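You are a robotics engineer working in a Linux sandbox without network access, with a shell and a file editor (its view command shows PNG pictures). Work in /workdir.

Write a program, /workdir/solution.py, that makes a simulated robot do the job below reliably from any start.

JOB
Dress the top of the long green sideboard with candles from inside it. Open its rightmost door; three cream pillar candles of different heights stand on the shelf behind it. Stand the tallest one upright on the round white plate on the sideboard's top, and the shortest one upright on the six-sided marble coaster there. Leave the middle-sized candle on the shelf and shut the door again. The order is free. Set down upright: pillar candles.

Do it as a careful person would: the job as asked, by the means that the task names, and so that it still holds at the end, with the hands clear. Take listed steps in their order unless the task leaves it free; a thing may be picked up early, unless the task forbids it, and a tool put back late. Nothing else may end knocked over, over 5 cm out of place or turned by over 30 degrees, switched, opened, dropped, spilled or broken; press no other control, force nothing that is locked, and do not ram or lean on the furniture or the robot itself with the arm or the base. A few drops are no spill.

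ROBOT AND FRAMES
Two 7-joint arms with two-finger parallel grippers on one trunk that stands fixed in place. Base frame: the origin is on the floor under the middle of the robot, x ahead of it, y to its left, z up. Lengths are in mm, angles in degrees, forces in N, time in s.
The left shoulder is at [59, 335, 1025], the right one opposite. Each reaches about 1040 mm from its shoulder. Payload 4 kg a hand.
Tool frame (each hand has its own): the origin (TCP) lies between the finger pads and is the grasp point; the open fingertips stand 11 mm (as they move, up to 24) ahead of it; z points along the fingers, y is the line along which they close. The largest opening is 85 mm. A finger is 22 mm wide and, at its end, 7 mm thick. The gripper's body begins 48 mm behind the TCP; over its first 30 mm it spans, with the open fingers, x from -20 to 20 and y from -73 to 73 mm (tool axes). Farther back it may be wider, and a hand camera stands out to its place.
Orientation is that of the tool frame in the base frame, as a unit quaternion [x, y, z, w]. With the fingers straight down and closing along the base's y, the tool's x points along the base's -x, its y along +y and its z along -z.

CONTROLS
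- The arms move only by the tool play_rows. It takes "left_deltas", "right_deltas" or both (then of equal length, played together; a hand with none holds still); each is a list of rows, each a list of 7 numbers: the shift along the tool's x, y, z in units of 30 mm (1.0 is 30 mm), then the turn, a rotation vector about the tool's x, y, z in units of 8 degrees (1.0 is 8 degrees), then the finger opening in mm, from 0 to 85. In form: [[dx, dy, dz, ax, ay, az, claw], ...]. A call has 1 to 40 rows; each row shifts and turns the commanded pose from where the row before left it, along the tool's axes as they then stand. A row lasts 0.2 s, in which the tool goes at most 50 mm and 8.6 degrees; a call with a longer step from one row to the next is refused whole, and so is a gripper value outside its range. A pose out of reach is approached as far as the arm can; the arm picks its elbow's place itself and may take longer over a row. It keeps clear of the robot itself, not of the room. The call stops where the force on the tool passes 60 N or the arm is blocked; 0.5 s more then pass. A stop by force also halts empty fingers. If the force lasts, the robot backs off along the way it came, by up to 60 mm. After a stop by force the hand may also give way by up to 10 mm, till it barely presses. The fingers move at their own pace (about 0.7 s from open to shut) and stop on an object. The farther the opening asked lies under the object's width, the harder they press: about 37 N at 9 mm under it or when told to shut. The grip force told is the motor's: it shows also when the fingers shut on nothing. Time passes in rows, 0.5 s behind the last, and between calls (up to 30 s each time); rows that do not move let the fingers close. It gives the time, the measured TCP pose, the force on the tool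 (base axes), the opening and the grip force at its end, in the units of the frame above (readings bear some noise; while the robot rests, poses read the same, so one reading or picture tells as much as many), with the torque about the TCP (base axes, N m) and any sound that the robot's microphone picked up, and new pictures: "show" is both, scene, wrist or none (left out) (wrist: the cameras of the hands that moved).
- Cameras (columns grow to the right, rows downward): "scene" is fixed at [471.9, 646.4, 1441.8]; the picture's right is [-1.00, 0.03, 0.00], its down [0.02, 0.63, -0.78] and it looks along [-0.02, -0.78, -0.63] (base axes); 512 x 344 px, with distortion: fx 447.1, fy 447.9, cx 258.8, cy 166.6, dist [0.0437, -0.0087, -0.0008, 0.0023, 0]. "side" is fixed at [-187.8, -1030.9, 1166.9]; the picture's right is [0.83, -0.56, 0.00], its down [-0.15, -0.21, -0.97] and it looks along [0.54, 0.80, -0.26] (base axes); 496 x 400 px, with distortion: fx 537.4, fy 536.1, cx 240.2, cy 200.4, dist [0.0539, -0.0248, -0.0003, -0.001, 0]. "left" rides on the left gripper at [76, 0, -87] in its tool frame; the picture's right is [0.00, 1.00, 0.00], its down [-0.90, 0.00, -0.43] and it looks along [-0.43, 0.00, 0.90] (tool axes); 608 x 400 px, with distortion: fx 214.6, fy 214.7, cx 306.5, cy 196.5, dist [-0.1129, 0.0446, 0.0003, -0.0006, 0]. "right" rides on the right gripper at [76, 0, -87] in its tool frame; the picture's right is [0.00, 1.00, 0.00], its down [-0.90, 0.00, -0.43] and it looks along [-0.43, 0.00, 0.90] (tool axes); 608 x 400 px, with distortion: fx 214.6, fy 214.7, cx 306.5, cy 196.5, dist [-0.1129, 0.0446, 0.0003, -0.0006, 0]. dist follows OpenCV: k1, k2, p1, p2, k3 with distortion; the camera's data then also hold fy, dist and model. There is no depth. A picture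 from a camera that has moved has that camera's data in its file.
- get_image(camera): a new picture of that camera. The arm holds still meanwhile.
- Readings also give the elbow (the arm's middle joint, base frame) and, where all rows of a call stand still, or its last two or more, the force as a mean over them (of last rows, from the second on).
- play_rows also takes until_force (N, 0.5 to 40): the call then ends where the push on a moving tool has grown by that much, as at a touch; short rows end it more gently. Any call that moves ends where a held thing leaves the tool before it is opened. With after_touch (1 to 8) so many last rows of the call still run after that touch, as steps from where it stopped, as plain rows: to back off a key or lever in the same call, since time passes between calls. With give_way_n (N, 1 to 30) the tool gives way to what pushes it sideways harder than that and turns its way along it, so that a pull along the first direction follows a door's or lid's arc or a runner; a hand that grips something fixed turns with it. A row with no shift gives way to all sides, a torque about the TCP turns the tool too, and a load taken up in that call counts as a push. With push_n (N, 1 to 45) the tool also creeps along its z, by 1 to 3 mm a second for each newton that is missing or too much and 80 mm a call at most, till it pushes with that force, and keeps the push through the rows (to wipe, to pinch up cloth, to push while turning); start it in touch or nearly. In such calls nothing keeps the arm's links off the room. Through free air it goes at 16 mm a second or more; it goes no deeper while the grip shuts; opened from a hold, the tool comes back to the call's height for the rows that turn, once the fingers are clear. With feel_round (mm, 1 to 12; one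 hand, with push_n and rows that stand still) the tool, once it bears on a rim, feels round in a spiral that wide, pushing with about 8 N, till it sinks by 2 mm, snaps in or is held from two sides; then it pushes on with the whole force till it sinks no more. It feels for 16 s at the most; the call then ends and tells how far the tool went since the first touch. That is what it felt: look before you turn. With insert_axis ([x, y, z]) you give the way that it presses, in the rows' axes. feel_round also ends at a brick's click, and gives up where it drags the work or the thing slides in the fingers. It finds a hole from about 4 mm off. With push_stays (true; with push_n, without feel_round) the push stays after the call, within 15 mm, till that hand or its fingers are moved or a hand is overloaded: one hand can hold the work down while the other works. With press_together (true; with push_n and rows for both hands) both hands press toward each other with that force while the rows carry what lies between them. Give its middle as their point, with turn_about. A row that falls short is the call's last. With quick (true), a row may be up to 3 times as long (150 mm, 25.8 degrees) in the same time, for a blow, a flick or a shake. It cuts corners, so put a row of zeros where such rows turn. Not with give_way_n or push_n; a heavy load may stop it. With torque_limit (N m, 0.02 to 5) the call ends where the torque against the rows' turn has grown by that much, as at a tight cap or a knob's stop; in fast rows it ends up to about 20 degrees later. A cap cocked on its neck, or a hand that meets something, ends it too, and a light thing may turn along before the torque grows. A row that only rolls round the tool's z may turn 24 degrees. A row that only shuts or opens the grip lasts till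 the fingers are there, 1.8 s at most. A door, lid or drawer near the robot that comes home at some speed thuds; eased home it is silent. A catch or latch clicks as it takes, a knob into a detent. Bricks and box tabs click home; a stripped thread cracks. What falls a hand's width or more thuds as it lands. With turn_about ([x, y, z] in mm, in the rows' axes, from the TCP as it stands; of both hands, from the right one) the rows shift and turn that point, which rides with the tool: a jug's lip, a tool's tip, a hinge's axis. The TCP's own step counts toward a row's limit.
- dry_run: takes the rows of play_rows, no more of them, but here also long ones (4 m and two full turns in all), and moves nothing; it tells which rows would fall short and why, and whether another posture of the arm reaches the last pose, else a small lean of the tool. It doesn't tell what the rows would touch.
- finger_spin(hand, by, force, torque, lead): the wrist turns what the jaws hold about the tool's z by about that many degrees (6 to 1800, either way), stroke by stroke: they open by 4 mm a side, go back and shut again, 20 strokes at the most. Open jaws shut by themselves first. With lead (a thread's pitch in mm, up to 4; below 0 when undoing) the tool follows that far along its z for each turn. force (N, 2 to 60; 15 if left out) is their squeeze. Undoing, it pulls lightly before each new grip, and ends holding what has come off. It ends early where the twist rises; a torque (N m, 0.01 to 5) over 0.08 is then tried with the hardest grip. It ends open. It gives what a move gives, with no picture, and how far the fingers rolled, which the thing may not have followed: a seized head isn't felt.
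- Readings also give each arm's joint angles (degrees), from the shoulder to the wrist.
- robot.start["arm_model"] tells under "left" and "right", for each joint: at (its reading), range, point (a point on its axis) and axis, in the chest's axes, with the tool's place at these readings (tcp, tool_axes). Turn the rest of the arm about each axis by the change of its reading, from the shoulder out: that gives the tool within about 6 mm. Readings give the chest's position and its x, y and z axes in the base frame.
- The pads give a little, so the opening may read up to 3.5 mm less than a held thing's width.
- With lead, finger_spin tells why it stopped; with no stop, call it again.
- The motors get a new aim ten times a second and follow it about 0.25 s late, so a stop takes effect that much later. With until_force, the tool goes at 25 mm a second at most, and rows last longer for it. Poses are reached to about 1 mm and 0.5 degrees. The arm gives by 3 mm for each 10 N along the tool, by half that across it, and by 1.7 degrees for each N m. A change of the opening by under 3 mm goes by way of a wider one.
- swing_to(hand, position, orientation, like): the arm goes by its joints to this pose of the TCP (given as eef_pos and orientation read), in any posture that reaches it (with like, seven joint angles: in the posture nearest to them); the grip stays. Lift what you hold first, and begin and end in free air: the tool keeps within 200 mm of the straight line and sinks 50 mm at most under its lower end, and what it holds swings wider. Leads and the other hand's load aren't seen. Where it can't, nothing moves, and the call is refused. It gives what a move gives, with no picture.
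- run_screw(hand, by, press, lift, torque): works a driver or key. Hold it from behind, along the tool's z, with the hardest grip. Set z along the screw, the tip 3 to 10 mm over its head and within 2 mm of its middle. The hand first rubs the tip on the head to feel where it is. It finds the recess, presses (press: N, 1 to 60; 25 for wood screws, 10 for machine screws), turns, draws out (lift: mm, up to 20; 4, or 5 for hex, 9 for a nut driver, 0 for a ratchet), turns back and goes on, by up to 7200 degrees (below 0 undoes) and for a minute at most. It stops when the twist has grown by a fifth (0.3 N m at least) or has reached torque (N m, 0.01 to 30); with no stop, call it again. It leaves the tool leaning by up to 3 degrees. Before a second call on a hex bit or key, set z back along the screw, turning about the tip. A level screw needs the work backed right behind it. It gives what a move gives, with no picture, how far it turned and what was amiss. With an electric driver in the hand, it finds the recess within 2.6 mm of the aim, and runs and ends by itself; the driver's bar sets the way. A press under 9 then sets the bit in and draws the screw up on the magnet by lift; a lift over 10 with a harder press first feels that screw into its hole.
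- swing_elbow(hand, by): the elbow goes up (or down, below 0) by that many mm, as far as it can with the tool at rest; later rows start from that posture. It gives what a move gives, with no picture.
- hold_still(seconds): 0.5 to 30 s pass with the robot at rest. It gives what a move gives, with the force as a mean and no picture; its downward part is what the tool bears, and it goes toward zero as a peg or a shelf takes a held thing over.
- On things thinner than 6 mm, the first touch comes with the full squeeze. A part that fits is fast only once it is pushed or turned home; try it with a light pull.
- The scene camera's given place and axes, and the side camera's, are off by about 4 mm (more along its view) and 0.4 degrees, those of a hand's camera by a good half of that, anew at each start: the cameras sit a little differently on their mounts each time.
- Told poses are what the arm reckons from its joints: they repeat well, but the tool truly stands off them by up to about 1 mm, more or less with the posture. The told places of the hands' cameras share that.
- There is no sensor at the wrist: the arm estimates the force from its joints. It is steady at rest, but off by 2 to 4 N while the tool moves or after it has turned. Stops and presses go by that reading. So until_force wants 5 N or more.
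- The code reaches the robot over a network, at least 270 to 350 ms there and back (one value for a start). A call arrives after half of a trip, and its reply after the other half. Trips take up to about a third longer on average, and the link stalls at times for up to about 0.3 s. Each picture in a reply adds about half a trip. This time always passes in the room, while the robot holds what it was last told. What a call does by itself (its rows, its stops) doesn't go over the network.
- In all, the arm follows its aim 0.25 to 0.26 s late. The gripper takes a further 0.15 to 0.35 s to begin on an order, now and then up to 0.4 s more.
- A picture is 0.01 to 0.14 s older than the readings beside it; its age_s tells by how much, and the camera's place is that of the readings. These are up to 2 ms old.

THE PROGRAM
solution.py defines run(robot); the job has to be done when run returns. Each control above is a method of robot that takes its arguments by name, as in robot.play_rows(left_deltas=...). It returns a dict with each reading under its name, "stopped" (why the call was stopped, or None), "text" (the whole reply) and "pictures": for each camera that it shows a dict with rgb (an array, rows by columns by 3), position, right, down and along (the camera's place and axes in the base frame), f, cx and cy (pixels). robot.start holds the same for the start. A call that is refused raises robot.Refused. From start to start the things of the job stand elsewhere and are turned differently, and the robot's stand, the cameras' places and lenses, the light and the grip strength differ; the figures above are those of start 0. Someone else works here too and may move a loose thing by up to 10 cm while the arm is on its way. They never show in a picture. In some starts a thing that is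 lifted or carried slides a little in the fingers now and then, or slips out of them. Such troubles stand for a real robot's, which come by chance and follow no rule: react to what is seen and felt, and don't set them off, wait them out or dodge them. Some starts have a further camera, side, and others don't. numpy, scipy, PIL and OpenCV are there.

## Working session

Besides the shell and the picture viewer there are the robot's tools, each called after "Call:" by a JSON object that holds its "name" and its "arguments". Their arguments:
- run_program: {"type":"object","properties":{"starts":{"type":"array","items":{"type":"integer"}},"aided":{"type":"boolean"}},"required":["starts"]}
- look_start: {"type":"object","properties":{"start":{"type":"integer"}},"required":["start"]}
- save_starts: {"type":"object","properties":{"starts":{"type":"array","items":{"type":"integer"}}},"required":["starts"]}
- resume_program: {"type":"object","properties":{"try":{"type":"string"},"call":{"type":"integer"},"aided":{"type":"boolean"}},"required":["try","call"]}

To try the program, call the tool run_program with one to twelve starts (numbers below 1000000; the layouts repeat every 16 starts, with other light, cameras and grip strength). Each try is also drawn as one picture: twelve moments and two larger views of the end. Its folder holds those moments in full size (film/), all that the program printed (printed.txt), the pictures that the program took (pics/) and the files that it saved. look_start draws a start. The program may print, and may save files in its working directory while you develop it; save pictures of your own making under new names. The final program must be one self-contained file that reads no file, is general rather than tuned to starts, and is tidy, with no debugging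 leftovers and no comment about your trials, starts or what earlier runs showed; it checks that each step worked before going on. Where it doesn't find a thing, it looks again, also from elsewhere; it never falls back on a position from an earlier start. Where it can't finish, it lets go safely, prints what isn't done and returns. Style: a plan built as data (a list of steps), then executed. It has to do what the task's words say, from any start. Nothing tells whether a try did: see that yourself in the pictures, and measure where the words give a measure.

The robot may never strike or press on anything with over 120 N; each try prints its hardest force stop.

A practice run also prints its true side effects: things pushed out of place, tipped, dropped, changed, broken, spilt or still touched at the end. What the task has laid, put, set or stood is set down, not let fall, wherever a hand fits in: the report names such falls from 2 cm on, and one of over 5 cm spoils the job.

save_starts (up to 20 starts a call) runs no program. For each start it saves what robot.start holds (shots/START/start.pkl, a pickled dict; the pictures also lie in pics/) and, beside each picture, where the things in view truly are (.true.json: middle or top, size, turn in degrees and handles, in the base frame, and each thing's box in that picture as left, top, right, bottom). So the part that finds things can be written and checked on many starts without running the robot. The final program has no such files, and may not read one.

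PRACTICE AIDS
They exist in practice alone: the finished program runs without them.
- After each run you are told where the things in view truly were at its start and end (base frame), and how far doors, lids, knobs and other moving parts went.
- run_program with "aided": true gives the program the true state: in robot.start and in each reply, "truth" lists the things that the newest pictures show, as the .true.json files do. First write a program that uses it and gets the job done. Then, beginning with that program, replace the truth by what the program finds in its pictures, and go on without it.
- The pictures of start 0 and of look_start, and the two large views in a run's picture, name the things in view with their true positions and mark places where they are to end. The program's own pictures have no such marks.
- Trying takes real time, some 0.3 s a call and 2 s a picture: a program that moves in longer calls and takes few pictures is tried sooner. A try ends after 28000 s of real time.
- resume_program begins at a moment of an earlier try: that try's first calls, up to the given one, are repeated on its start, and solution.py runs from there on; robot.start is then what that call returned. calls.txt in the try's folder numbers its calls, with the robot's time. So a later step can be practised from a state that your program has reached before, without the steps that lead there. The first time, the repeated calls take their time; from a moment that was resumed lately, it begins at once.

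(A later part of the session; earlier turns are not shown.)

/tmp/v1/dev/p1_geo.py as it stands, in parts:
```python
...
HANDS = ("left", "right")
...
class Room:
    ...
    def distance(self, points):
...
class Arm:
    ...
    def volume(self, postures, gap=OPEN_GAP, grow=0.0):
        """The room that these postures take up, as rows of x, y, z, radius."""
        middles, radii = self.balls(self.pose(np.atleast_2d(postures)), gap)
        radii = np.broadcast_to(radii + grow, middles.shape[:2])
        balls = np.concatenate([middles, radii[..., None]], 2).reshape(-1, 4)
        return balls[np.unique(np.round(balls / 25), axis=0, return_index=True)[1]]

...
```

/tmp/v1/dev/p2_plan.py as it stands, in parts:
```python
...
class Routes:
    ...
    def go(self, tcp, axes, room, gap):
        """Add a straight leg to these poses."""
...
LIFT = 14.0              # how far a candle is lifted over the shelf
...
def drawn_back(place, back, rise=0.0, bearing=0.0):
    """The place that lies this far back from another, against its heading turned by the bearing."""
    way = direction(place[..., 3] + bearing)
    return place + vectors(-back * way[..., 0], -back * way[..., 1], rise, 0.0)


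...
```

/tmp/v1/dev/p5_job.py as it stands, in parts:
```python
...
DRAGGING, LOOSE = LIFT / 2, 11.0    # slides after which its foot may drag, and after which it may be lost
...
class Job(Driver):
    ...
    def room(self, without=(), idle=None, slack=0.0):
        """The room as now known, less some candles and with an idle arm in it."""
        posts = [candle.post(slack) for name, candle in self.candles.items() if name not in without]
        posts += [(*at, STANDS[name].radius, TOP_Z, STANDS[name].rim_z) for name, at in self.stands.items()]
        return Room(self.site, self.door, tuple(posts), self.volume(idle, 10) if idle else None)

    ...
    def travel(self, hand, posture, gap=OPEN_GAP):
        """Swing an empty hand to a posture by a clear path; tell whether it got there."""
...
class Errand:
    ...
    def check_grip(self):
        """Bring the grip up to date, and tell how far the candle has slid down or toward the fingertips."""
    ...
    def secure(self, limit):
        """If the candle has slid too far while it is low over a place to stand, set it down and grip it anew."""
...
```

```bash
cd /workdir/dev && cat p5_job.py
```

```text
# ---------------------------------------------------------------- the job

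CANDLES = ("tallest", "middle", "shortest")
DOOR_OUTLOOK = Outlook(vectors(0.0, TAB_V + np.array([-250, 0, 200]), DOOR_TOP_Z), (260, 380), (45, 75), (-40, 40))
TOP_OUTLOOK = Outlook(vectors(150.0, np.array([20, 260, 500]), TOP_Z), (330, 480), (50, 80), (-70, 70))
SHELF_OUTLOOK = Outlook(np.array([(140, 80, 0), (140, 460, 0), (210, 90, 150), (210, 450, 150)]) + SHELF_Z * UP,
                        (290, 400), (22, 34), (-25, 25))
BRINK_U = SHELF_FRONT + 24.0   # the last place at which the shelf bears a candle safely
SEAT = ("rise", "ahead", "pitch")   # the parts of a grip that change when the candle slides
DRAGGING, LOOSE = LIFT / 2, 11.0    # slides after which its foot may drag, and after which it may be lost


def stand_outlook(stand, at):
    sights = vectors(*at, stand.rim_z) + stand.radius * direction(np.arange(0, 360, 60))
    return Outlook(sights, (260, 560), (28, 65), (-110, 110))


class Job(Driver):
    """The steps of the job, and what is known about the room so far."""

    def __init__(self, robot):
        super().__init__(robot)
        self.door = 0.0
        self.candles = {}
        self.stands = {}
        self.middle_home = None

    def room(self, without=(), idle=None, slack=0.0):
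        """The room as now known, less some candles and with an idle arm in it."""
        posts = [candle.post(slack) for name, candle in self.candles.items() if name not in without]
        posts += [(*at, STANDS[name].radius, TOP_Z, STANDS[name].rim_z) for name, at in self.stands.items()]
        return Room(self.site, self.door, tuple(posts), self.volume(idle, 10) if idle else None)

    def room_for(self, hand, keep_out):
        room = self.room(idle=other_hand(hand))
        return replace(room, balls=np.vstack([room.balls, *keep_out]))

    # Getting an arm somewhere.

    def travel(self, hand, posture, gap=OPEN_GAP):
        """Swing an empty hand to a posture by a clear path; tell whether it got there."""
        for direct in (True, False, True):
            now, room = self.posture(hand), self.room(idle=other_hand(hand))
            there = joint_travel(now, posture) < 8
            path = [] if there else find_swing(self.arms[hand], now, posture, room, self.rng, direct)
            if path is None:
                return False
            self.set_gap(hand, gap)
            if self.swing(hand, path):
                return True
        return False

    def take_post(self, hands, outlook, shunned=(), keep_out=(), blockers=None):
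        """Bring the camera of one of the hands to an outlook; tell which hand, or None."""
        batches = []
        for hand in hands:
            room = self.room_for(hand, keep_out)
            batches.append(view_routes(self.arms[hand], self.posture(hand), room, outlook,
                                       room.balls if blockers is None else blockers, shunned, self.rng))
        for route in best_first(batches)[:6]:
            if self.travel(route["hand"], route["start"]):
                return route["hand"]
        return None

    def search(self, what, find, outlook, first=(), hands=HANDS):
        """What `find` makes of the first picture that shows the thing, taken here and then elsewhere."""
        shunned = []
        for camera in (*first, *[None] * 5):
            camera = camera or self.take_post(hands, outlook, shunned)
            if camera:
                view = self.look(camera)
                found = find(view)
                if found is not None:
                    return found
                shunned.append(view.eye)
        raise Failure(f"could not find {what}")

    def make_way(self, hand, keep_out):
        """Take an arm out of the room that the other one is about to use."""
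        arm, now, room = self.arms[hand], self.posture(hand), self.room_for(hand, [keep_out])
        if arm.margin(now[None], replace(room, posts=(), door=None))[0] >= 10:
            return True
        spread = np.array([45, 25, 25, 25, 25, 25, 10]) * self.rng.uniform(0.3, 1.3, (1500, 1))
        q = np.vstack([now + self.rng.normal(0, spread), arm.home + self.rng.normal(0, spread)])
        tcp = self.site.to_base(arm.pose(q)[0])
        q = q[(arm.margin(q, room) > 40) & (tcp[:, 2] > 850) & (tcp[:, 0] > 100)]
        return any(self.travel(hand, goal) for goal in q[np.argsort(joint_travel(q, now))[:5]])

    def start_route(self, routes, watched=None):
        """Clear the way for the first route that can be begun, go to its start and return it."""
        for route in routes[:8]:
            hand, idle = route["hand"], other_hand(route["hand"])
            arm = self.arms[hand]
            path = find_swing(arm, self.posture(hand), route["start"], self.room(), self.rng)
            if path is None:
                continue
            path = [self.posture(hand), *path]
            passed = [np.linspace(a, b, int(joint_travel(a, b) / 10) + 2) for a, b in zip(path, path[1:])]
            keep_out = arm.volume(np.vstack([route["postures"], *passed]), grow=25)
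            if (watched and self.watch(idle, watched, route, keep_out)) or self.make_way(idle, keep_out):
                if self.travel(hand, route["start"], route["gap"]):
                    return route
        return None

    def watch(self, hand, name, route, keep_out):
        """Post a hand where it sees a stand while the other hand's candle hovers over it."""
        worker = self.arms[route["hand"]]
        hover = worker.approach(route["q"][None], *grip_pose(route, route["over"]), 4)
        load = [(*(route["over"][:3] + z * UP), CANDLE_RADIUS) for z in (20, 60, 100)]
        outlook = stand_outlook(STANDS[name], self.stands[name])
        return self.take_post([hand], outlook, (), [keep_out], np.vstack([worker.volume(hover), *load]))

    def rest(self):
        """Take the empty hands back to where they began; one may have to wait for the other."""
        for hand in (*HANDS, *HANDS):
            if hand not in self.loads:
                self.travel(hand, self.arms[hand].home)
        for hand in HANDS:
            balls = self.volume(hand)
            if (self.room().distance(balls[:, :3]) < balls[:, 3]).any():
                raise Failure(f"the {hand} arm may still touch something")

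    # The sideboard and its door.

    def first_views(self):
        """The pictures of the start, and then more with the hands turned to look farther off."""
        for camera in (*HANDS, "scene"):
            yield self.view(self.robot.start["pictures"][camera], camera)
        for heading in (0, -35, 35):
            for hand in HANDS:
                self.move(hand, [(self.pose(hand)[0], tool_axes(heading, 72, 180))])
                yield self.look(hand)

    def find_sideboard(self):
        anywhere = span(600, 400, 9), span(50, 600, 9), span(0, 75, 15)
        close_by = span(0, 40, 6), span(TAB_V + TAB_SPACING / 2, 40, 6), span(0, 4, 4)
        site = next(filter(None, (find_site(view, anywhere) for view in self.first_views())), None)
        if site is None:
            raise Failure("could not find the sideboard")
        self.set_site(site)
        self.set_site(self.search("the rightmost door", lambda view: find_site(view, close_by), DOOR_OUTLOOK))

    def door_plans(self, angles):
        """The routes to the first of these door angles that can be reached with room to spare."""
        found = []
        for angle in angles:
            routes = best_first(door_routes(self.arms[hand], self.posture(hand), self.room(), self.door, angle,
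                                            self.rng) for hand in HANDS)
            found += [{**route, "angle": angle} for route in routes[:6]]
            if routes and routes[0]["margin"] >= 9:
                break
        return sorted(found, key=lambda route: -route["worth"] - 0.3 * route["angle"])

    def see_door(self, hand):
        sights = vectors(0.0, TAB_V + np.array([-150, 0, 30]), DOOR_TOP_Z) @ about_z(self.door).T
        self.door = self.search("the door's tab", find_door, Outlook(sights, (220, 360), (55, 85), (-60, 120)),
                                [hand], [hand])

    def lead_door(self, angles):
        """Take the tab, lead the door round its hinge and let go; tell how far it stands from its goal."""
        route = self.start_route(self.door_plans(angles))
        if route is None:
            raise Failure("neither arm has a clear way to the door's tab")
        hand, grip, planned = route["hand"], (route["pitch"], route["roll"]), self.door
        self.see_door(hand)
        if abs(self.door - planned) > 3 or not self.travel(hand, route["start"], TAB_GAP):
            return np.inf
        try:
            if self.take_tab(hand, grip):
                self.follow_arc(hand, grip, route["angle"])
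        finally:
            self.set_gap(hand, TAB_GAP)
            tcp, axes = self.pose(hand)
            self.move(hand, [(tcp - 75 * axes[:, 2], axes)], 15)
        self.see_door(hand)
        return abs(self.door - route["angle"])

    def take_tab(self, hand, grip):
        """Lower the fingers round the tab, farther out where they meet the door's edge, and grip it."""
        for _ in range(3):
            self.move(hand, [tab_pose(self.door, *grip, 25)], 20)
            if not self.glide(hand, [tab_pose(self.door, *grip)], 4, until_force=12):
                return abs(self.set_gap(hand, 0.0) - TAB_WIDTH) < 6
            self.door += 0.5
        return False

    def follow_arc(self, hand, grip, goal):
        """Lead the held tab in short arcs, giving way between them to any pull along the door."""
        slack, last = 0.0, max(goal, min(self.door, 2.0))

        def held(angle):
            tcp, axes = tab_pose(angle, *grip)
            return tcp + slack * direction(angle + 90), axes

        while self.door != last:
            sense = np.sign(last - self.door)
            end = last if abs(last - self.door) < 14 else self.door + 11 * sense
            angles = [self.door]
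            while angles[-1] != end:
                pace = min(1.8, 0.25 + 0.25 * abs(angles[-1]), 0.5 + 0.5 * abs(angles[-1] - self.door),
                           0.5 + 0.5 * abs(end - angles[-1]))
                angles.append(end if abs(end - angles[-1]) < pace else angles[-1] + pace * sense)
            stopped = self.glide(hand, [held(angle) for angle in angles[1:]], 30, ease=False)
            tcp, shut = self.pose(hand)[0], tab_pose(0.0, *grip)[0]
            reached = np.degrees(np.arctan2(-tcp[0], tcp[1]) - np.arctan2(-shut[0], shut[1]))
            if stopped or abs(reached - end) > 1.5 or abs(self.gap(hand) - TAB_WIDTH) > 7:
                self.door = max(reached, 0.0)
                return
            self.door = end
            slack += 0.1 * self.force(hand) @ direction(end + 90)
        if goal == 0:
            self.glide(hand, [held(-1.5)], 1.5, ease=False, until_force=10)
            self.door = 0.0

    def open_door(self):
        for _ in range(4):
            widest = widest_door(self.room())
            if self.lead_door(np.arange(widest, min(max(self.door, 50), widest) - 1, -4)) < 6:
                return
        raise Failure("the door did not open")

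    def shut_door(self):
        for _ in range(4):
            if self.lead_door([0.0]) < 1.2:
                return
        raise Failure("the door did not shut")

    # The candles and their stands.

    def find_stands(self):
        found = {}

        def find(view):
            for name, stand in STANDS.items():
                at = find_stand(view, stand)
                if at is not None:
                    found[name] = at
            return found if len(found) == len(STANDS) else None

        self.stands = self.search("the plate and the coaster", find, TOP_OUTLOOK)

    def spot_on(self, stand):
        return np.r_[self.stands[stand], STANDS[stand].bed_z]

    def level_under(self, u, v, z):
        """The height of what would bear a candle that is let down from a point: stand, top, shelf or floor."""
        if u < (TOP_FRONT if z > TOP_Z else SHELF_FRONT) + 10:
            return 0.0
        beds = [STANDS[name].bed_z for name, at in self.stands.items() if length(at - (u, v)) < STANDS[name].radius]
        return max([TOP_Z, *beds]) if z > TOP_Z else SHELF_Z

    def see_stand(self, name, first, hands=HANDS):
        """Look anew where a stand is, and give the spot on it for a candle's foot."""
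        def find(view):
            for candle in self.candles.values():
                if not candle.inside:
                    view.hide_candle(candle)
            return find_stand(view, STANDS[name], self.stands[name])

        self.stands[name] = self.search(f"the {name}", find, stand_outlook(STANDS[name], self.stands[name]),
                                        first, hands)
        return self.spot_on(name)

    def find_candles(self):
        """Find the candles that stand on the shelf, and tell them apart by their heights."""
        names, seen = [name for name in CANDLES if name not in self.candles or self.candles[name].inside], []

        def tell_apart(candles):
            named = dict(zip(names, sorted(candles, key=lambda candle: -candle.height)))
            steps = np.diff([candle.height for candle in named.values()])
            return named if len(candles) == len(names) and np.all(steps < -10) else None

        def find(view):
            found = find_shelf_candles(view)
            seen[:] = found + [old for old in seen if all(length(old.foot - new.foot) > 50 for new in found)]
            return tell_apart(found) or tell_apart(seen)

        self.candles.update(self.search("the candles on the shelf", find, SHELF_OUTLOOK))

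    def is_placed(self, name, stand, first):
        """Look whether a candle stands upright in the middle of a stand."""
        candle = self.candles[name]
        outlook = Outlook(candle.foot + np.outer((0, 0.5, 1), UP) * candle.height, (280, 430), (25, 55), (-70, 70))
        self.candles[name] = self.search(f"the {name} candle on the top", lambda view: fit_candle(view, candle, 30),
                                         outlook, first)
        return length(self.candles[name].foot - self.see_stand(stand, first)) < STANDS[stand].leeway

    def routes_for(self, name, spots, manner, without=()):
        """Both arms' routes for a candle to one of the spots, best first."""
        room = self.room((name, *without), slack=manner.slack)
        routes = best_first(fetch_routes(self.arms[hand], self.posture(hand), room, self.candles[name], spots, manner,
                                         self.rng) for hand in HANDS if len(spots))
        return [route for route in routes if route["margin"] >= manner.least
                and (name != "middle" or abs(route["last"] - route["heading"]) <= 10)]

    def choices(self, name, stand):
        """Errands that get a candle to its stand or nearer to it, as (routes, candle, stand), best first.

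        Going straight there is better than first bringing the candle to a roomier spot on the shelf,
        and either is better than brushing a neighbour. The last resort is to set the middle one aside.
        """
        candle, goal = self.candles[name], self.spot_on(stand)[None]
        for manner in (ROOMY, SNUG, BY_FINGERTIPS):
            if manner != BY_FINGERTIPS:
                yield self.routes_for(name, goal, manner), name, stand
            if candle.inside:
                yield self.routes_for(name, free_spots(self.room([name]), candle.foot), manner), name, None
        for wanted in self.routes_for(name, goal, ROOMY, without=["middle"])[:1] if candle.inside else ():
            room = replace(self.room(["middle"]), balls=self.arms[wanted["hand"]].volume(wanted["postures"]))
            for manner in (ROOMY, SNUG):
                yield self.routes_for("middle", free_spots(room, self.candles["middle"].foot), manner), "middle", None

    def run_errand(self, choices):
        """Do the first errand that can be begun; tell which hand did it and what went wrong, if anything."""
        for routes, name, stand in choices:
            route = self.start_route(routes, stand)
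            if route is not None:
                break
        else:
            raise Failure("neither arm has a clear way for the candle")
        if name == "middle" and self.middle_home is None:
            self.middle_home = self.candles[name].foot
        errand, trouble = Errand(self, route, name, stand), None
        try:
            errand.run()
        except Failure as failure:
            trouble = failure
            errand.turn_back()
        if self.candles[name].inside:
            self.find_candles()
        return errand.hand, trouble

    def fetch(self, name, stand):
        """Stand a candle on a stand, starting afresh whenever something changes on the way."""
        if name not in self.candles:
            self.find_candles()
        for _ in range(8):
            if self.candles[name].fallen:
                raise Failure("it slipped from the fingers and fell out of reach")
            hand, trouble = self.run_errand(self.choices(name, stand))
            if self.candles[name].z >= TOP_Z and self.is_placed(name, stand, (hand, other_hand(hand))):
                return
        raise Failure(trouble or "it does not stand in the middle")

    def restore_middle(self):
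        """Put the middle candle back where it stood, if it had to be set aside."""
        for _ in range(4):
            if self.middle_home is None or length(self.candles["middle"].foot - self.middle_home) < 30:
                return
            spots = self.middle_home + np.array([(0, 0, 0), (-18, 0, 0), (0, 18, 0), (0, -18, 0)])
            self.run_errand((self.routes_for("middle", spots, manner), "middle", None) for manner in (ROOMY, SNUG))
        raise Failure("it is not back in its place")


class Errand:
    """One hand's trip with one candle, to a stand or, with no stand, to another spot on the shelf."""

    def __init__(self, job, route, name, stand):
        self.job, self.route, self.name, self.stand = job, route, name, stand
        self.hand = route["hand"]
        self.height = job.candles[name].height
        self.grip = self.planned_grip = {key: route[key] for key in (*SEAT, "roll")}
        self.camera_bias = 0.0
        self.place = route["entry"]
        self.trail = [job.pose(self.hand)]
        self.taken_at = None

    def run(self):
        self.close_in()
        self.lift()
        self.secure(DRAGGING)
        if self.stand is None:
            for leg in ("drawn", "before", "over"):
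                self.go(self.route[leg], 15)
            place, gap = self.route["down"], self.route["gap"]
        else:
            if "outside" in self.route:
                self.carry_out()
            self.go(self.route["raised"], 25)
            place, gap = self.hover(), OPEN_GAP
        self.set_down(place, gap)
        self.withdraw(place, 110.0, LIFT)

    def go(self, place, stride):
        pose = grip_pose(self.grip, place)
        self.job.move(self.hand, [pose], stride)
        self.place = place
        self.trail.append(pose)

    def holds(self):
        return self.job.asked_gap[self.hand] < HELD_GAP and abs(self.job.gap(self.hand) - HELD_GAP) < 6

    def close_in(self):
        """Bring the open fingers round the candle in short steps, with a look before each."""
        job, route, planned = self.job, self.route, self.job.candles[self.name]
        count = int(length(route["entry"] - route["stand off"]) / 60) + 2
        places = [*np.linspace(route["entry"], route["stand off"], count)[1:],
                  *(drawn_back(route["grip"], back) for back in (85, 50, 0) if back < route["reach"])]
        for place in places:
            seen = fit_candle(job.look(self.hand), job.candles[self.name])
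            if seen is None or length(seen.foot - planned.foot) > 18:
                raise Failure(f"the {self.name} candle is not where it was seen before")
            job.candles[self.name] = seen
            self.go(place + np.r_[seen.foot - planned.foot, 0.0], 15)

    def lift(self):
        """Grip the candle and lift it. While it still stands, its known seat shows how far the camera errs."""
        self.taken_at = len(self.trail), self.place
        self.job.set_gap(self.hand, CANDLE_SQUEEZE)
        if not self.holds():
            raise Failure("the fingers closed on no candle")
        self.note_load()
        seen = self.see_seat()
        if seen is not None:
            self.camera_bias = np.clip(seen - [self.grip[key] for key in SEAT], -6, 6)
        self.go(drawn_back(self.place, 0, self.route["lift"]), 8)

    def see_seat(self):
        """How the candle sits between the fingers; a camera that rides under the hand cannot tell."""
        if self.grip["roll"]:
            return None
        return fit_grip(self.job.look(self.hand), self.job.pose(self.hand), self.grip, self.height)

    def check_grip(self):
        """Bring the grip up to date, and tell how far the candle has slid down or toward the fingertips."""
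        if not self.holds():
            raise Failure(f"the {self.name} candle slipped from the fingers")
        seen = self.see_seat()
        if seen is not None:
            self.grip = {**self.grip, **dict(zip(SEAT, seen - self.camera_bias))}
            self.note_load()
        return max(self.grip[key] - self.planned_grip[key] for key in ("rise", "ahead"))

    def secure(self, limit):
        """If the candle has slid too far while it is low over a place to stand, set it down and grip it anew."""
        for _ in range(2):
            if self.check_grip() < limit:
                return
            place = self.place_below()
            self.set_down(place, self.route["gap"])
            self.grip = self.planned_grip
            self.trail = [grip_pose(self.grip, drawn_back(place, 55.0))]
            self.go(place, 8)
            self.lift()

    def carry_out(self):
        """Take the candle out over the shelf's edge, and back to it once if it then sits loosely."""
        way = [self.place, self.route["drawn"], self.route["outside"]]
        cut = 2 if way[1][0] > BRINK_U else 1
        inner, outer = way[cut - 1], way[cut]
        brink = outer + (inner - outer) * np.interp(BRINK_U, (outer[0], inner[0]), (0, 1))
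        for place in (*way[1:cut], brink):
            self.go(place, 15)
        for may_return in (True, False):
            self.secure(LOOSE)
            for place in way[cut:]:
                self.go(place, 25)
            if not may_return or self.check_grip() < LOOSE:
                return
            for place in (*way[cut:-1], brink):
                self.go(drawn_back(place, 0, -LIFT / 2), 10)

    def note_load(self):
        """Tell the job which room the candle takes up in the hand."""
        centres = vectors(self.grip["ahead"], 0.0, np.linspace(15, self.height - 15, 5) - self.grip["rise"])
        self.job.loads[self.hand] = centres @ tool_axes(0.0, self.grip["pitch"], self.grip["roll"])

    def hover(self):
        """Bring the candle upright over the stand as that now lies, and give the place to set it down."""
        job, idle = self.job, other_hand(self.hand)
        arm, spot = job.arms[self.hand], job.spot_on(self.stand)
        self.check_grip()
        for _ in range(4):
            routes = placing_routes(arm, job.posture(self.hand), job.room([self.name]), self.grip, self.place,
                                    self.height, spot[None])
            route = next(routes.ranked(), None)
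            if route is None or not job.make_way(idle, arm.volume(route["postures"], grow=20)):
                raise Failure(f"the {self.hand} arm has no clear way to the {self.stand}")
            for leg in ("before", "over") if route["lead_in"] else ("over",):
                self.go(route[leg], 20)
            spot = job.see_stand(self.stand, [idle], [idle])
            self.check_grip()
            place = np.r_[spot, route["last"]]
            over = drawn_back(place, 0, CARRY_Z - spot[2])
            (tcp, axes), (now, now_axes) = grip_pose(self.grip, over), job.pose(self.hand)
            if length(tcp - now) < 20 and np.degrees(length(turn_between(now_axes, axes))) < 6:
                self.go(over, 10)
                return place
        raise Failure(f"the {self.stand} does not stay in one place")

    def set_down(self, place, gap):
        """Lower the candle till something bears it, and only then open the fingers."""
        job = self.job
        expected = grip_pose(self.grip, place)[0][2]
        for _ in range(4):
            tcp, axes = job.aim(self.hand)
            touched = job.glide(self.hand, [(vectors(*tcp[:2], expected - 30), axes)], 2.5, ease=False, until_force=8)
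            reached = job.pose(self.hand)[0][2]
            if not touched or not self.holds() or reached < expected + 3 or tcp[2] - reached < 2:
                break
        if not touched:
            raise Failure(f"nothing bears the {self.name} candle")
        self.release(place, gap)

    def release(self, place, gap):
        self.job.set_gap(self.hand, gap)
        self.job.loads.pop(self.hand, None)
        self.job.candles[self.name] = Candle(*place[:3], self.height)

    def withdraw(self, place, back, rise=0.0):
        """Draw the open fingers back from a candle that stands between them."""
        tcp, axes = self.job.pose(self.hand)
        self.trail = [(tcp + drawn_back(place, back, rise)[:3] - place[:3], axes)]
        self.job.move(self.hand, self.trail, 15)

    def place_below(self):
        """The place right under the fingers."""
        tcp, axes = self.job.pose(self.hand)
        heading = np.degrees(np.arctan2(axes[1, 2], axes[0, 2]))
        u, v, z = tcp + self.grip["ahead"] * direction(heading)
        return np.array([u, v, self.job.level_under(u, v, z), heading])

    def turn_back(self):
        """Get the hand free after a mishap: back along its trail, or straight back from a candle that it lost."""
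        job = self.job
        if self.holds():
            self.put_back()
        elif self.hand in job.loads:
            place = self.place_below()
            self.release(place, OPEN_GAP)
            self.withdraw(place, 0.0 if job.candles[self.name].fallen else 55.0)
        job.set_gap(self.hand, max(self.route["gap"], job.asked_gap[self.hand]))
        for pose in self.trail[::-1]:
            job.move(self.hand, [pose], 20)

    def put_back(self):
        """Set the held candle down where it was taken, or failing that on what lies right under it."""
        count, place = self.taken_at
        try:
            for pose in self.trail[:count - 1:-1]:
                self.job.move(self.hand, [pose], 15)
            del self.trail[count:]
            self.set_down(place, self.route["gap"])
        except Failure:
            place = self.place_below()
            if place[2] == 0:
                raise Failure(f"the {self.hand} hand keeps the {self.name} candle, which would fall here") from None
            self.set_down(place, self.route["gap"])
            self.withdraw(place, 55.0)


# ---------------------------------------------------------------- the plan

@dataclass(frozen=True)
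class Step:
    """A step of the plan. Later steps need a vital one; one that may wait is tried again after the next."""
    words: str
    action: object
    arguments: tuple = ()
    vital: bool = False
    may_wait: bool = False


PLAN = [
    Step("find the sideboard", Job.find_sideboard, vital=True),
    Step("find the plate and the coaster", Job.find_stands, vital=True),
    Step("open the rightmost door", Job.open_door, vital=True),
    Step("find the three candles", Job.find_candles),
    Step("stand the tallest candle on the plate", Job.fetch, ("tallest", "plate"), may_wait=True),
    Step("stand the shortest candle on the coaster", Job.fetch, ("shortest", "coaster")),
    Step("leave the middle-sized candle in its place", Job.restore_middle),
    Step("shut the door", Job.shut_door),
    Step("take the hands clear", Job.rest),
]


def run(robot):
    job, steps = Job(robot), list(PLAN)
    while steps:
        step = steps.pop(0)
        try:
            step.action(job, *step.arguments)
        except Failure as failure:
            if step.may_wait and not job.loads:
                steps.insert(1, replace(step, may_wait=False))
                continue
            print(f"Not done: {step.words} ({failure}).")
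            if step.vital or job.loads:
                break
    for step in steps:
        print(f"Not done: {step.words}.")
```

```bash
cd /workdir/dev && cat d_log.py d_force.py ev.py; cat cases.txt; cat t_mc2.py; ls /tmp/v4; diff /tmp/v4/p2_plan.py p2_plan.py
```

```text
# ---- development only: logging wrapper
import pickle as _pk, time as _time, sys as _sys
_log = open('log.txt', 'w')
def LOG(*a):
    print(*a, file=_log, flush=True)
def _f(x, n=0):
    return '[' + ' '.join(f'{v:.{n}f}' for v in np.ravel(x)) + ']'
class Spy:
    def __init__(s, robot):
        s.r = robot; s.start = robot.start; s.Refused = robot.Refused; s.truth = {}; s.n = 0; s.job = None; s.last = robot.start; s.calls = 0; s.seen = {}; globals()['SPY'] = s
        s.note(robot.start)
    def note(s, r):
        for t in r.get('truth', []) or []: s.truth[t['name']] = t
    def where(s):
        f = _sys._getframe(2); names = []
        while f:
            if f.f_code.co_name not in ('play', 'glide', '<genexpr>', '<module>', 'run', '_run') and 'self' in f.f_locals and isinstance(f.f_locals['self'], (Driver, Errand)): names.append(f.f_code.co_name)
            f = f.f_back
        return '<'.join([n for n in names if n not in ('look', 'move', 'go', '_new_start', 'travel', 'hop')][:3])
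    def told(s, w, h, r):
        s.last = r; s.note(r); s.calls += 1
        j = s.job
        extra = [l for l in r['text'].split('\n') if not l.startswith(('t:', 'left_', 'right_', 'chest', 'left joints', 'right joints'))]
        aim = j.aimed.get(h)
        LOG(s.calls, f"t={r['t']}", w, h[0], _f(j.site.from_base(r[h + '_eef_pos']), 1), 'e=%.1f' % length(aim[0] - j.site.from_base(r[h + '_eef_pos'])) if aim else '', 'F', _f(np.array(r[h + '_wrist_force']) @ j.site.axes), 'gap', r[h + '_finger_gap'], 'q', _f(r[h + '_joint angles']), r['stopped'] or '', ' | '.join(extra))
    def play_rows(s, **k):
        r = s.r.play_rows(**k); s.told(s.where(), 'left' if 'left_deltas' in k else 'right', r); return r
    def hold_still(s, **k):
        r = s.r.hold_still(**k); s.told(s.where(), 'left', r); return r
    def swing_to(s, **k):
        try: r = s.r.swing_to(**k)
        except s.r.Refused as e:
            LOG('REFUSED', s.where(), e, _f(k['like'])); raise
        s.told(s.where() + ' dq=%.0f' % np.abs(np.array(r[k['hand'] + '_joint angles']) - k['like']).max(), k['hand'], r); return r
    def get_image(s, **k):
        r = s.r.get_image(**k); s.note(r); s.n += 1; s.calls += 1
        w = s.where(); j = s.job; ex = []
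        for t in r.get('truth', []) or []:
            if any(x in t['name'] for x in ('candle', 'plate', 'coaster')):
                c = j.site.from_base(t['centre']); old = s.seen.get(t['name']); s.seen[t['name']] = c
                near = [h for h in HANDS if length(j.pose(h)[0] - c) < 90 and 'candle' in t['name']]
                if near: ex.append(f"{t['name'][:5]}-tcp{_f(c - j.pose(near[0])[0])} tilt{t.get('tilt')} z{t['foot_top_z'][0]:.0f}")
                elif old is not None and length(old - c) > 3: ex.append(f"MOVED {t['name']} {_f(old)}->{_f(c)} tilt{t.get('tilt')}")
        LOG(s.calls, 'look', s.n, k['camera'], w, *ex)
        p = dict(r['pictures'][k['camera']]); p['png'] = cv2.imencode('.png', p.pop('rgb'))[1]
        j = s.job
        _pk.dump(dict(pic=p, cam=k['camera'], where=w, truth=dict(s.truth), reading={a: b for a, b in s.last.items() if a != 'pictures'}, model=s.start['arm_model'],
                      site=(j.site.x, j.site.y, j.site.yaw), door=j.door, candles={n: (c.u, c.v, c.z, c.height) for n, c in j.candles.items()}, stands=dict(j.stands), loads=dict(j.loads), errand=getattr(s, 'errand', None) and dict(grip=s.errand.grip, name=s.errand.name, height=s.errand.height, hand=s.errand.hand)), open(f'look{s.n:02d}.pkl', 'wb'))
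        return r
_init, _start_route, _run = Job.__init__, Job.start_route, run
def _new_init(self, robot):
    robot.job = self; _init(self, robot)
def _new_start(self, routes, *a, **k):
    r = _start_route(self, routes, *a, **k)
    if r is None: LOG('ROUTE none of', len(routes)); return r
    LOG('ROUTE', r['hand'], ' '.join(f'{n}={v:.0f}' for n, v in r.items() if np.ndim(v) == 0 and n != 'hand'), 'end', _f(r['q']), 'cpu %.0f' % _time.process_time())
    return r
Job.__init__, Job.start_route = _new_init, _new_start
_einit = Errand.__init__
def _new_einit(self, *a):
    _einit(self, *a); SPY.errand = self
Errand.__init__ = _new_einit
Failure.__init__ = lambda self, *a: (LOG('FAILURE', *a), Exception.__init__(self, *a))[1]
def run(robot):
    _run(Spy(robot)); LOG('END cpu %.0f' % _time.process_time())
# ---- development only: forced mishaps
import os as _os, re as _re
_S = int(_re.search(r'start(\d+)', _os.getcwd())[1]); _F = {64: 'in:tallest out:shortest', 68: 'out:tallest in:shortest', 65: 'fall:tallest', 71: 'lost:tallest back:shortest in:shortest'}.get(_S, '').split(); LOG('FORCE', _F)
def _once(k, e):
    k += ':' + e.name
    if k in _F and not e.grip['roll'] and e.stand: _F.remove(k); LOG('FAILURE forced', k); return True
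def _slip(e, back):
    e.job.set_gap(e.hand, 78.0); e.job.move(e.hand, [grip_pose(e.grip, drawn_back(e.place, back))], 10); e.job.set_gap(e.hand, CANDLE_SQUEEZE)
_secure = Errand.secure
def _s(self, limit):
    self.n = getattr(self, 'n', 0) + 1
    if self.n == 2 and _once('in', self): _slip(self, 14)
    if self.n == 2 and _once('lost', self): self.job.set_gap(self.hand, OPEN_GAP); raise Failure('forced')
    _secure(self, limit)
    if self.n == 2 and _once('out', self): _slip(self, 8)
Errand.secure = _s
_hv = Errand.hover
def _h(self):
    if _once('fall', self): self.job.set_gap(self.hand, OPEN_GAP); raise Failure('forced')
    p = _hv(self)
    if _once('back', self): raise Failure('forced')
    return p
Errand.hover = _h
import sys,re,glob
for pat in sys.argv[1:]:
  for d in sorted(glob.glob(f'/workdir/runs/{pat}*/log.txt'),key=lambda f:(f.split('_')[0],int(re.search(r'start(\d+)',f)[1]))):
    out=[]; last={}
    for l in open(d):
        l=l.strip(); n=l.split()[0]
        if l.startswith('ROUTE') and 'angle' not in l:
            g=dict(re.findall(r'(\w+)=(-?\d+)',l)); out.append('R('+l.split()[1][0]+' '+' '.join(k[0]+g[k] for k in('margin','heading','pitch','roll','under','gap') if k in g)+')' if g else l); last={}
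        elif l.startswith(('FAILURE','REFUSED')): out.append(l[:110] if l[0]=='F' else 'REFUSED')
        elif l.startswith('END'): out.append(l)
        for m in re.finditer(r'MOVED (\w+).*?(\[.*?\]->\[.*?\] tilt\d+)',l):
            if 'is_placed' not in l and 'find_stands' not in l: out.append(f'{n}:MOVED {m[1]} {m[2]}')
        m=re.search(r'(\w+) ?-tcp\[(.*?)\] tilt(\d+) z(\d+)',l)
        if m and ('check_grip' in l or 'see_seat' in l):
            z=float(m[2].split()[2]); k=m[1]
            if k not in last: last[k]=z
            if abs(z-last[k])>3 or int(m[3])>1: out.append(f'{n}:slide {k} {m[2]} t{m[3]} z{m[4]}'); last[k]=z
        if 'set_gap<release<set_down' in l and 0: pass
        if 'set_down<secure' in l: out.append(f'{n}:REGRIP')
        if ' t=' in l:
            tail=l.split(']')[-1].strip()
            if tail and not ('set_down' in l and 'force on the tool changed' in tail) and not ('follow_arc' in l and 'force on the tool changed' in tail): out.append(f'{n}:{l.split()[2]} {tail[:130]}')
    print(d.split('/')[-2].replace('start',''),' | '.join(out))
1,t,294,63 1,t,281,172 1,t,274,73 1,t,281,75 2,t,304,101 2,t,303,138 2,t,298,111 15,t,281,144 15,t,280,81 15,t,279,164 15,t,270,116 9,s,279,386 9,s,279,426 15,t,273,55
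import sys,time,pickle
exec(''.join(open(f).read()+'\n' for f in ('p1_geo.py','p2_plan.py','p3_vision.py','p4_drive.py','p5_job.py')))
from layouts import layout,C
np.set_printoptions(precision=0,suppress=True,linewidth=200)
DOORS={0:69,45:82,-45:66}
class Fake:
    def __init__(s,st): s.start=st
def mk(s):
    st=pickle.load(open(f'../shots/{s}/start.pkl','rb')); P,y,pl,co=layout(s)
    j=Job(Fake(st)); j.set_site(Site(P[0],P[1],y)); j.door=DOORS[y]; j.stands={'plate':pl[:2],'coaster':co[:2]}
    j.candles={'tallest':Candle(*C[s][0],475,140),'middle':Candle(187,280,475,100),'shortest':Candle(*C[s][1],475,75)}
    return j
def sim(j,name,stand):
    out=[]
    for _ in range(5):
        for routes,n,st in j.choices(name,stand):
            if routes: break
        else: return out+['NONE']
        r=routes[0]; out.append(('go' if st else 'relay' if n==name else 'SHIFT')+('TIPS' if r['ahead']>8 else '!' if r['gap']<85 else '')+f"({r['hand'][0]} m{r['margin']:.0f} h{r['heading']:.0f} r{r['roll']:.0f})")
        if n=='middle' and j.middle_home is None: j.middle_home=j.candles[n].foot
        j.candles[n]=Candle(*r['down'][:3],j.candles[n].height)
        if st: return out
    return out+['LOOP']
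def back(j):
    if j.middle_home is None: return []
    spots=j.middle_home+np.array([(0,0,0),(-18,0,0),(0,18,0),(0,-18,0)])
    for sl in (ROOMY,SNUG):
        r=j.routes_for('middle',spots,sl)
        if r: return [f"back m{r[0]['margin']:.0f}"]
    return ['NOBACK']
def case(s,w,p):
    j=mk(s); name,stand=('tallest','plate') if w=='t' else ('shortest','coaster')
    if w=='s': j.candles['tallest']=Candle(*j.spot_on('plate'),140)
    j.candles[name]=replace(j.candles[name],u=p[0],v=p[1]); t=time.time(); out=sim(j,name,stand)
    if w=='t' and ('NONE' in out or j.middle_home is not None):
        out+=['|']+sim(j,'shortest','coaster')
        if j.candles['tallest'].inside: out+=['|']+sim(j,name,stand)
    print(s,w,np.array(p[:2]),*out,*back(j),'%.0fs'%(time.time()-t),flush=True)
if __name__=='__main__':
  if sys.argv[1]=='case':
    for a in sys.argv[2:]:
        s,w,u,v=a.split(','); case(int(s),w,(float(u),float(v)))
    sys.exit()
  n=int(sys.argv[1])
  for s in map(int,sys.argv[2:]):
    prng=np.random.default_rng(100+s)
    for k in range(n):
      for w,i in (('t',0),('s',1)):
        while True:
            p=np.array(C[s][i])+prng.uniform(60,100)*direction(prng.uniform(-110,110))[:2]
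            if p[0]>150 and p[1]>52 and length(p-(187,280))>80: break
        case(s,w,p)
dev
shotsdiff: /tmp/v4/p2_plan.py: No such file or directory
```

```bash
cd /workdir/dev && diff /tmp/v4/dev/p2_plan.py p2_plan.py; diff /tmp/v4/dev/p5_job.py p5_job.py; cat layouts.py; ls ../runs | tail -30
```

```text
233c233
< BY_FINGERTIPS = replace(SNUG, aheads=(11, 17, 21), lifts=(4.0, 4.0))
---
> BY_FINGERTIPS = replace(SNUG, aheads=(11, 17), lifts=(8.0, 8.0))
280c280
<         self.branch(heading=np.arange(-75, 76, 2.5), pitch=np.arange(6, 39, 2), roll=(0,) if firm else (0, 180),
---
>         self.branch(heading=np.arange(-75, 76, 5), pitch=np.arange(6, 39, 4), roll=(0,) if firm else (0, 180),
import json,glob,re,pickle,numpy as np
from viz import frame
from base import rz
def layout(s):
    P,y=frame(s); th={}
    for f in glob.glob(f'/workdir/shots/{s%16}/pics/*.true.json'):
        for t in json.load(open(f))['things']: th[t['name']]=rz(-y)@(np.array(t['centre'])-P)
    return P,y,th['side plate'],th['marble coaster']
C={0:((211,135),(192,424)),1:((210,113),(211,426)),2:((217,113),(186,446)),3:((175,111),(195,427)),10:((186,113),(206,414)),
4:((156,180),(178,372)),5:((184,107),(209,375)),6:((177,133),(165,436)),7:((153,100),(190,382)),8:((175,83),(161,404)),11:((154,182),(188,465)),12:((156,81),(185,371)),
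9:((213,190),(213,385)),13:((200,110),(190,420)),14:((200,110),(190,420)),15:((200,110),(190,420))}
013_start36
013_start37
014_start48
014_start49
014_start51
014_start52
014_start54
014_start56
014_start57
014_start58
015_start51
016_start51
017_start64
017_start65
017_start68
017_start71
017_start73
017_start75
018_start80
018_start82
018_start83
018_start85
018_start86
018_start88
018_start89
018_start90
018_start92
018_start93
018_start94
018_start95
```

```bash
cd /workdir/dev && cp p1_geo.py p2_plan.py p3_vision.py p4_drive.py p5_job.py bak/ && python3 - <<'PY'
s=open('p5_job.py').read()
def rep(a,b):
    global s
    assert s.count(a)==1,(s.count(a),a)
    s=s.replace(a,b)
rep('''        for hand in (*HANDS, *HANDS):
            if hand not in self.loads:
                self.travel(hand, self.arms[hand].home)
        for hand in HANDS:
            balls = self.volume(hand)
            if (self.room().distance(balls[:, :3]) < balls[:, 3]).any():
''','''        at_home = {hand: self.travel(hand, self.arms[hand].home) for hand in (*HANDS, *HANDS)}
        for hand in HANDS:
            balls = self.volume(hand)
            if not at_home[hand] and (self.room().distance(balls[:, :3]) < balls[:, 3]).any():
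''')
rep('"""Take the empty hands back to where they began; one may have to wait for the other."""','"""Take the hands back to where they began; one may have to wait for the other."""')
rep('''        """Take the candle out over the shelf's edge, and back to it once if it then sits loosely."""''',
    '''        """Take the candle to the shelf's edge, make sure of the grip there, and go on out of the cupboard."""''')
rep('''        for may_return in (True, False):
            self.secure(LOOSE)
            for place in way[cut:]:
                self.go(place, 25)
            if not may_return or self.check_grip() < LOOSE:
                return
            for place in (*way[cut:-1], brink):
                self.go(drawn_back(place, 0, -LIFT / 2), 10)
''','''        self.secure(LOOSE)
        for place in way[cut:]:
            self.go(place, 30)
''')
rep('self.go(self.route["raised"], 25)','self.go(self.route["raised"], 30)')
rep('''        Going straight there is better than first bringing the candle to a roomier spot on the shelf,
        and either is better than brushing a neighbour. The last resort is to set the middle one aside.
''','''        Going straight there is better than first bringing the candle to a roomier spot on the shelf,
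        and either is better than brushing a neighbour. A candle that only the fingertips reach is just
        brought forward. The last resort is to set the middle one aside.
''')
open('p5_job.py','w').write(s)
PY
./build.sh d_log.py
```

```text
1749 ../solution.py
```

Call:
{"name": "run_program", "arguments": {"starts": [48,95,51,89], "aided": true}}

```text
start 48: the program ran to its end; ended at 319 s after 133 calls; force stops 0; side effects: none; picture: runs/019_start48/film.png
truly, at the start (base frame, mm): fourth sideboard door middle [667.0, -53.0, 484.0], turned to 0.0 degrees (shut 0.0, open 108.0); side plate middle [755.0, -154.0, 770.0], turned -175.0 degrees; marble coaster middle [767.0, 28.0, 764.0], turned -86.0 degrees
truly, at the end (base frame, mm): fourth sideboard door middle [667.0, -53.0, 484.0], turned to 0.0 degrees (shut 0.0, open 108.0); tall pillar candle middle [750.0, -152.0, 836.0], turned -109.0 degrees; side plate middle [755.0, -154.0, 770.0], turned -175.0 degrees; short pillar candle middle [768.0, 26.0, 805.0], turned -117.0 degrees; marble coaster middle [767.0, 28.0, 764.0], turned -86.0 degrees
truly, parts that move: fourth sideboard door turns from 0 (shut) to 108 (open) degrees: 0 at the start, 0 to 67.7 on the way, 0 at the end; bowl price tag turns from -2 (shut) to 150 (open) degrees: -0 at the start, -0 to -0 on the way, -0 at the end; right lamp price tag turns from -2 (shut) to 150 (open) degrees: -0 at the start, -0 to -0 on the way, -0 at the end; third sideboard door turns from 0 (shut) to 100 (open) degrees: 0 at the start, 0 to 0 on the way, 0 at the end; painting price tag turns from -2 (shut) to 150 (open) degrees: 0 at the start, 0 to 0 on the way, 0 at the end

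start 95: the program ran to its end; ended at 284 s after 121 calls; force stops 0; side effects: none; picture: runs/019_start95/film.png
truly, at the start (base frame, mm): fourth sideboard door middle [667.0, 47.0, 484.0], turned to 0.0 degrees (shut 0.0, open 108.0); side plate middle [770.0, -100.0, 770.0], turned -90.0 degrees; marble coaster middle [892.0, 241.0, 764.0], turned -89.0 degrees
truly, at the end (base frame, mm): fourth sideboard door middle [667.0, 47.0, 484.0], turned to 0.0 degrees (shut 0.0, open 108.0); tall pillar candle middle [769.0, -95.0, 836.0], turned 152.0 degrees; side plate middle [770.0, -100.0, 770.0], turned -90.0 degrees; short pillar candle middle [889.0, 240.0, 805.0], turned 77.0 degrees; marble coaster middle [892.0, 241.0, 764.0], turned -89.0 degrees
truly, parts that move: fourth sideboard door turns from 0 (shut) to 108 (open) degrees: 0 at the start, 0 to 69.1 on the way, 0 at the end; bowl price tag turns from -2 (shut) to 150 (open) degrees: -0 at the start, -0 to -0 on the way, -0 at the end; right lamp price tag turns from -2 (shut) to 150 (open) degrees: -0 at the start, -0 to -0 on the way, -0 at the end; right marble lamp knob turns from 0 (shut) to 90 (open) degrees: 90 at the start, 90 to 90 on the way, 90 at the end; third sideboard door turns from 0 (shut) to 100 (open) degrees: 0 at the start, 0 to 0 on the way, 0 at the end; painting price tag turns from -2 (shut) to 150 (open) degrees: 0 at the start, 0 to 0 on the way, 0 at the end

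start 51: the program ran to its end; ended at 279 s after 118 calls; force stops 0; side effects: none; picture: runs/019_start51/film.png
truly, at the start (base frame, mm): fourth sideboard door middle [667.0, -53.0, 484.0], turned to 0.0 degrees (shut 0.0, open 108.0); side plate middle [770.0, -200.0, 770.0], turned -90.0 degrees; marble coaster middle [779.0, -20.0, 764.0], turned -29.0 degrees; bowl price tag middle [889.0, 248.0, 862.0], turned to -0.0 degrees (shut -2.0, open 150.0)
truly, at the end (base frame, mm): fourth sideboard door middle [667.0, -53.0, 484.0], turned to -0.0 degrees (shut 0.0, open 108.0); tall pillar candle middle [769.0, -197.0, 836.0], turned 16.0 degrees; side plate middle [770.0, -200.0, 770.0], turned -90.0 degrees; short pillar candle middle [783.0, -19.0, 805.0], turned -174.0 degrees; marble coaster middle [779.0, -20.0, 764.0], turned -29.0 degrees; bowl price tag middle [889.0, 248.0, 862.0], turned to -0.0 degrees (shut -2.0, open 150.0)
truly, parts that move: fourth sideboard door turns from 0 (shut) to 108 (open) degrees: 0 at the start, 0 to 69.3 on the way, -0 at the end; bowl price tag turns from -2 (shut) to 150 (open) degrees: -0 at the start, -0 to -0 on the way, -0 at the end; right lamp price tag turns from -2 (shut) to 150 (open) degrees: -0 at the start, -0 to -0 on the way, -0 at the end; third sideboard door turns from 0 (shut) to 100 (open) degrees: 0 at the start, 0 to 0 on the way, 0 at the end; painting price tag turns from -2 (shut) to 150 (open) degrees: 0 at the start, 0 to 0 on the way, 0 at the end

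start 89: the program ran to its end; ended at 328 s after 130 calls; force stops 0; side effects: none; picture: runs/019_start89/film.png
truly, at the start (base frame, mm): fourth sideboard door middle [646.0, -297.0, 484.0], turned to 0.0 degrees (shut 0.0, open 108.0); side plate middle [627.0, -520.0, 770.0], turned -51.0 degrees; marble coaster middle [772.0, -310.0, 764.0], turned 108.0 degrees; right lamp price tag middle [819.0, -423.0, 1151.0], turned to -0.0 degrees (shut -2.0, open 150.0); right marble lamp middle [859.0, -463.0, 1143.0], turned -135.0 degrees
truly, at the end (base frame, mm): fourth sideboard door middle [340.0, -259.0, 484.0], turned to 77.5 degrees (shut 0.0, open 108.0); tall pillar candle middle [625.0, -518.0, 836.0], turned 123.0 degrees; side plate middle [627.0, -520.0, 770.0], turned -51.0 degrees; short pillar candle middle [772.0, -310.0, 805.0], turned 53.0 degrees; marble coaster middle [772.0, -310.0, 764.0], turned 107.0 degrees; right lamp price tag middle [819.0, -423.0, 1151.0], turned to -0.0 degrees (shut -2.0, open 150.0); right marble lamp middle [859.0, -463.0, 1143.0], turned -135.0 degrees
truly, parts that move: fourth sideboard door turns from 0 (shut) to 108 (open) degrees: 0 at the start, 0 to 77.5 on the way, 77.5 at the end; right lamp price tag turns from -2 (shut) to 150 (open) degrees: -0 at the start, -0 to -0 on the way, -0 at the end; bowl price tag turns from -2 (shut) to 150 (open) degrees: -0 at the start, -0 to -0 on the way, -0 at the end; third sideboard door turns from 0 (shut) to 100 (open) degrees: 0 at the start, 0 to 0 on the way, 0 at the end; painting price tag turns from -2 (shut) to 150 (open) degrees: 0 at the start, 0 to 0 on the way, 0 at the end; furniture polish spray trigger turns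 from 0 (shut) to 20 (open) degrees: -0 at the start, -0 to -0 on the way, -0 at the end
Not done: shut the door (neither arm has a clear way to the door's tab).
```

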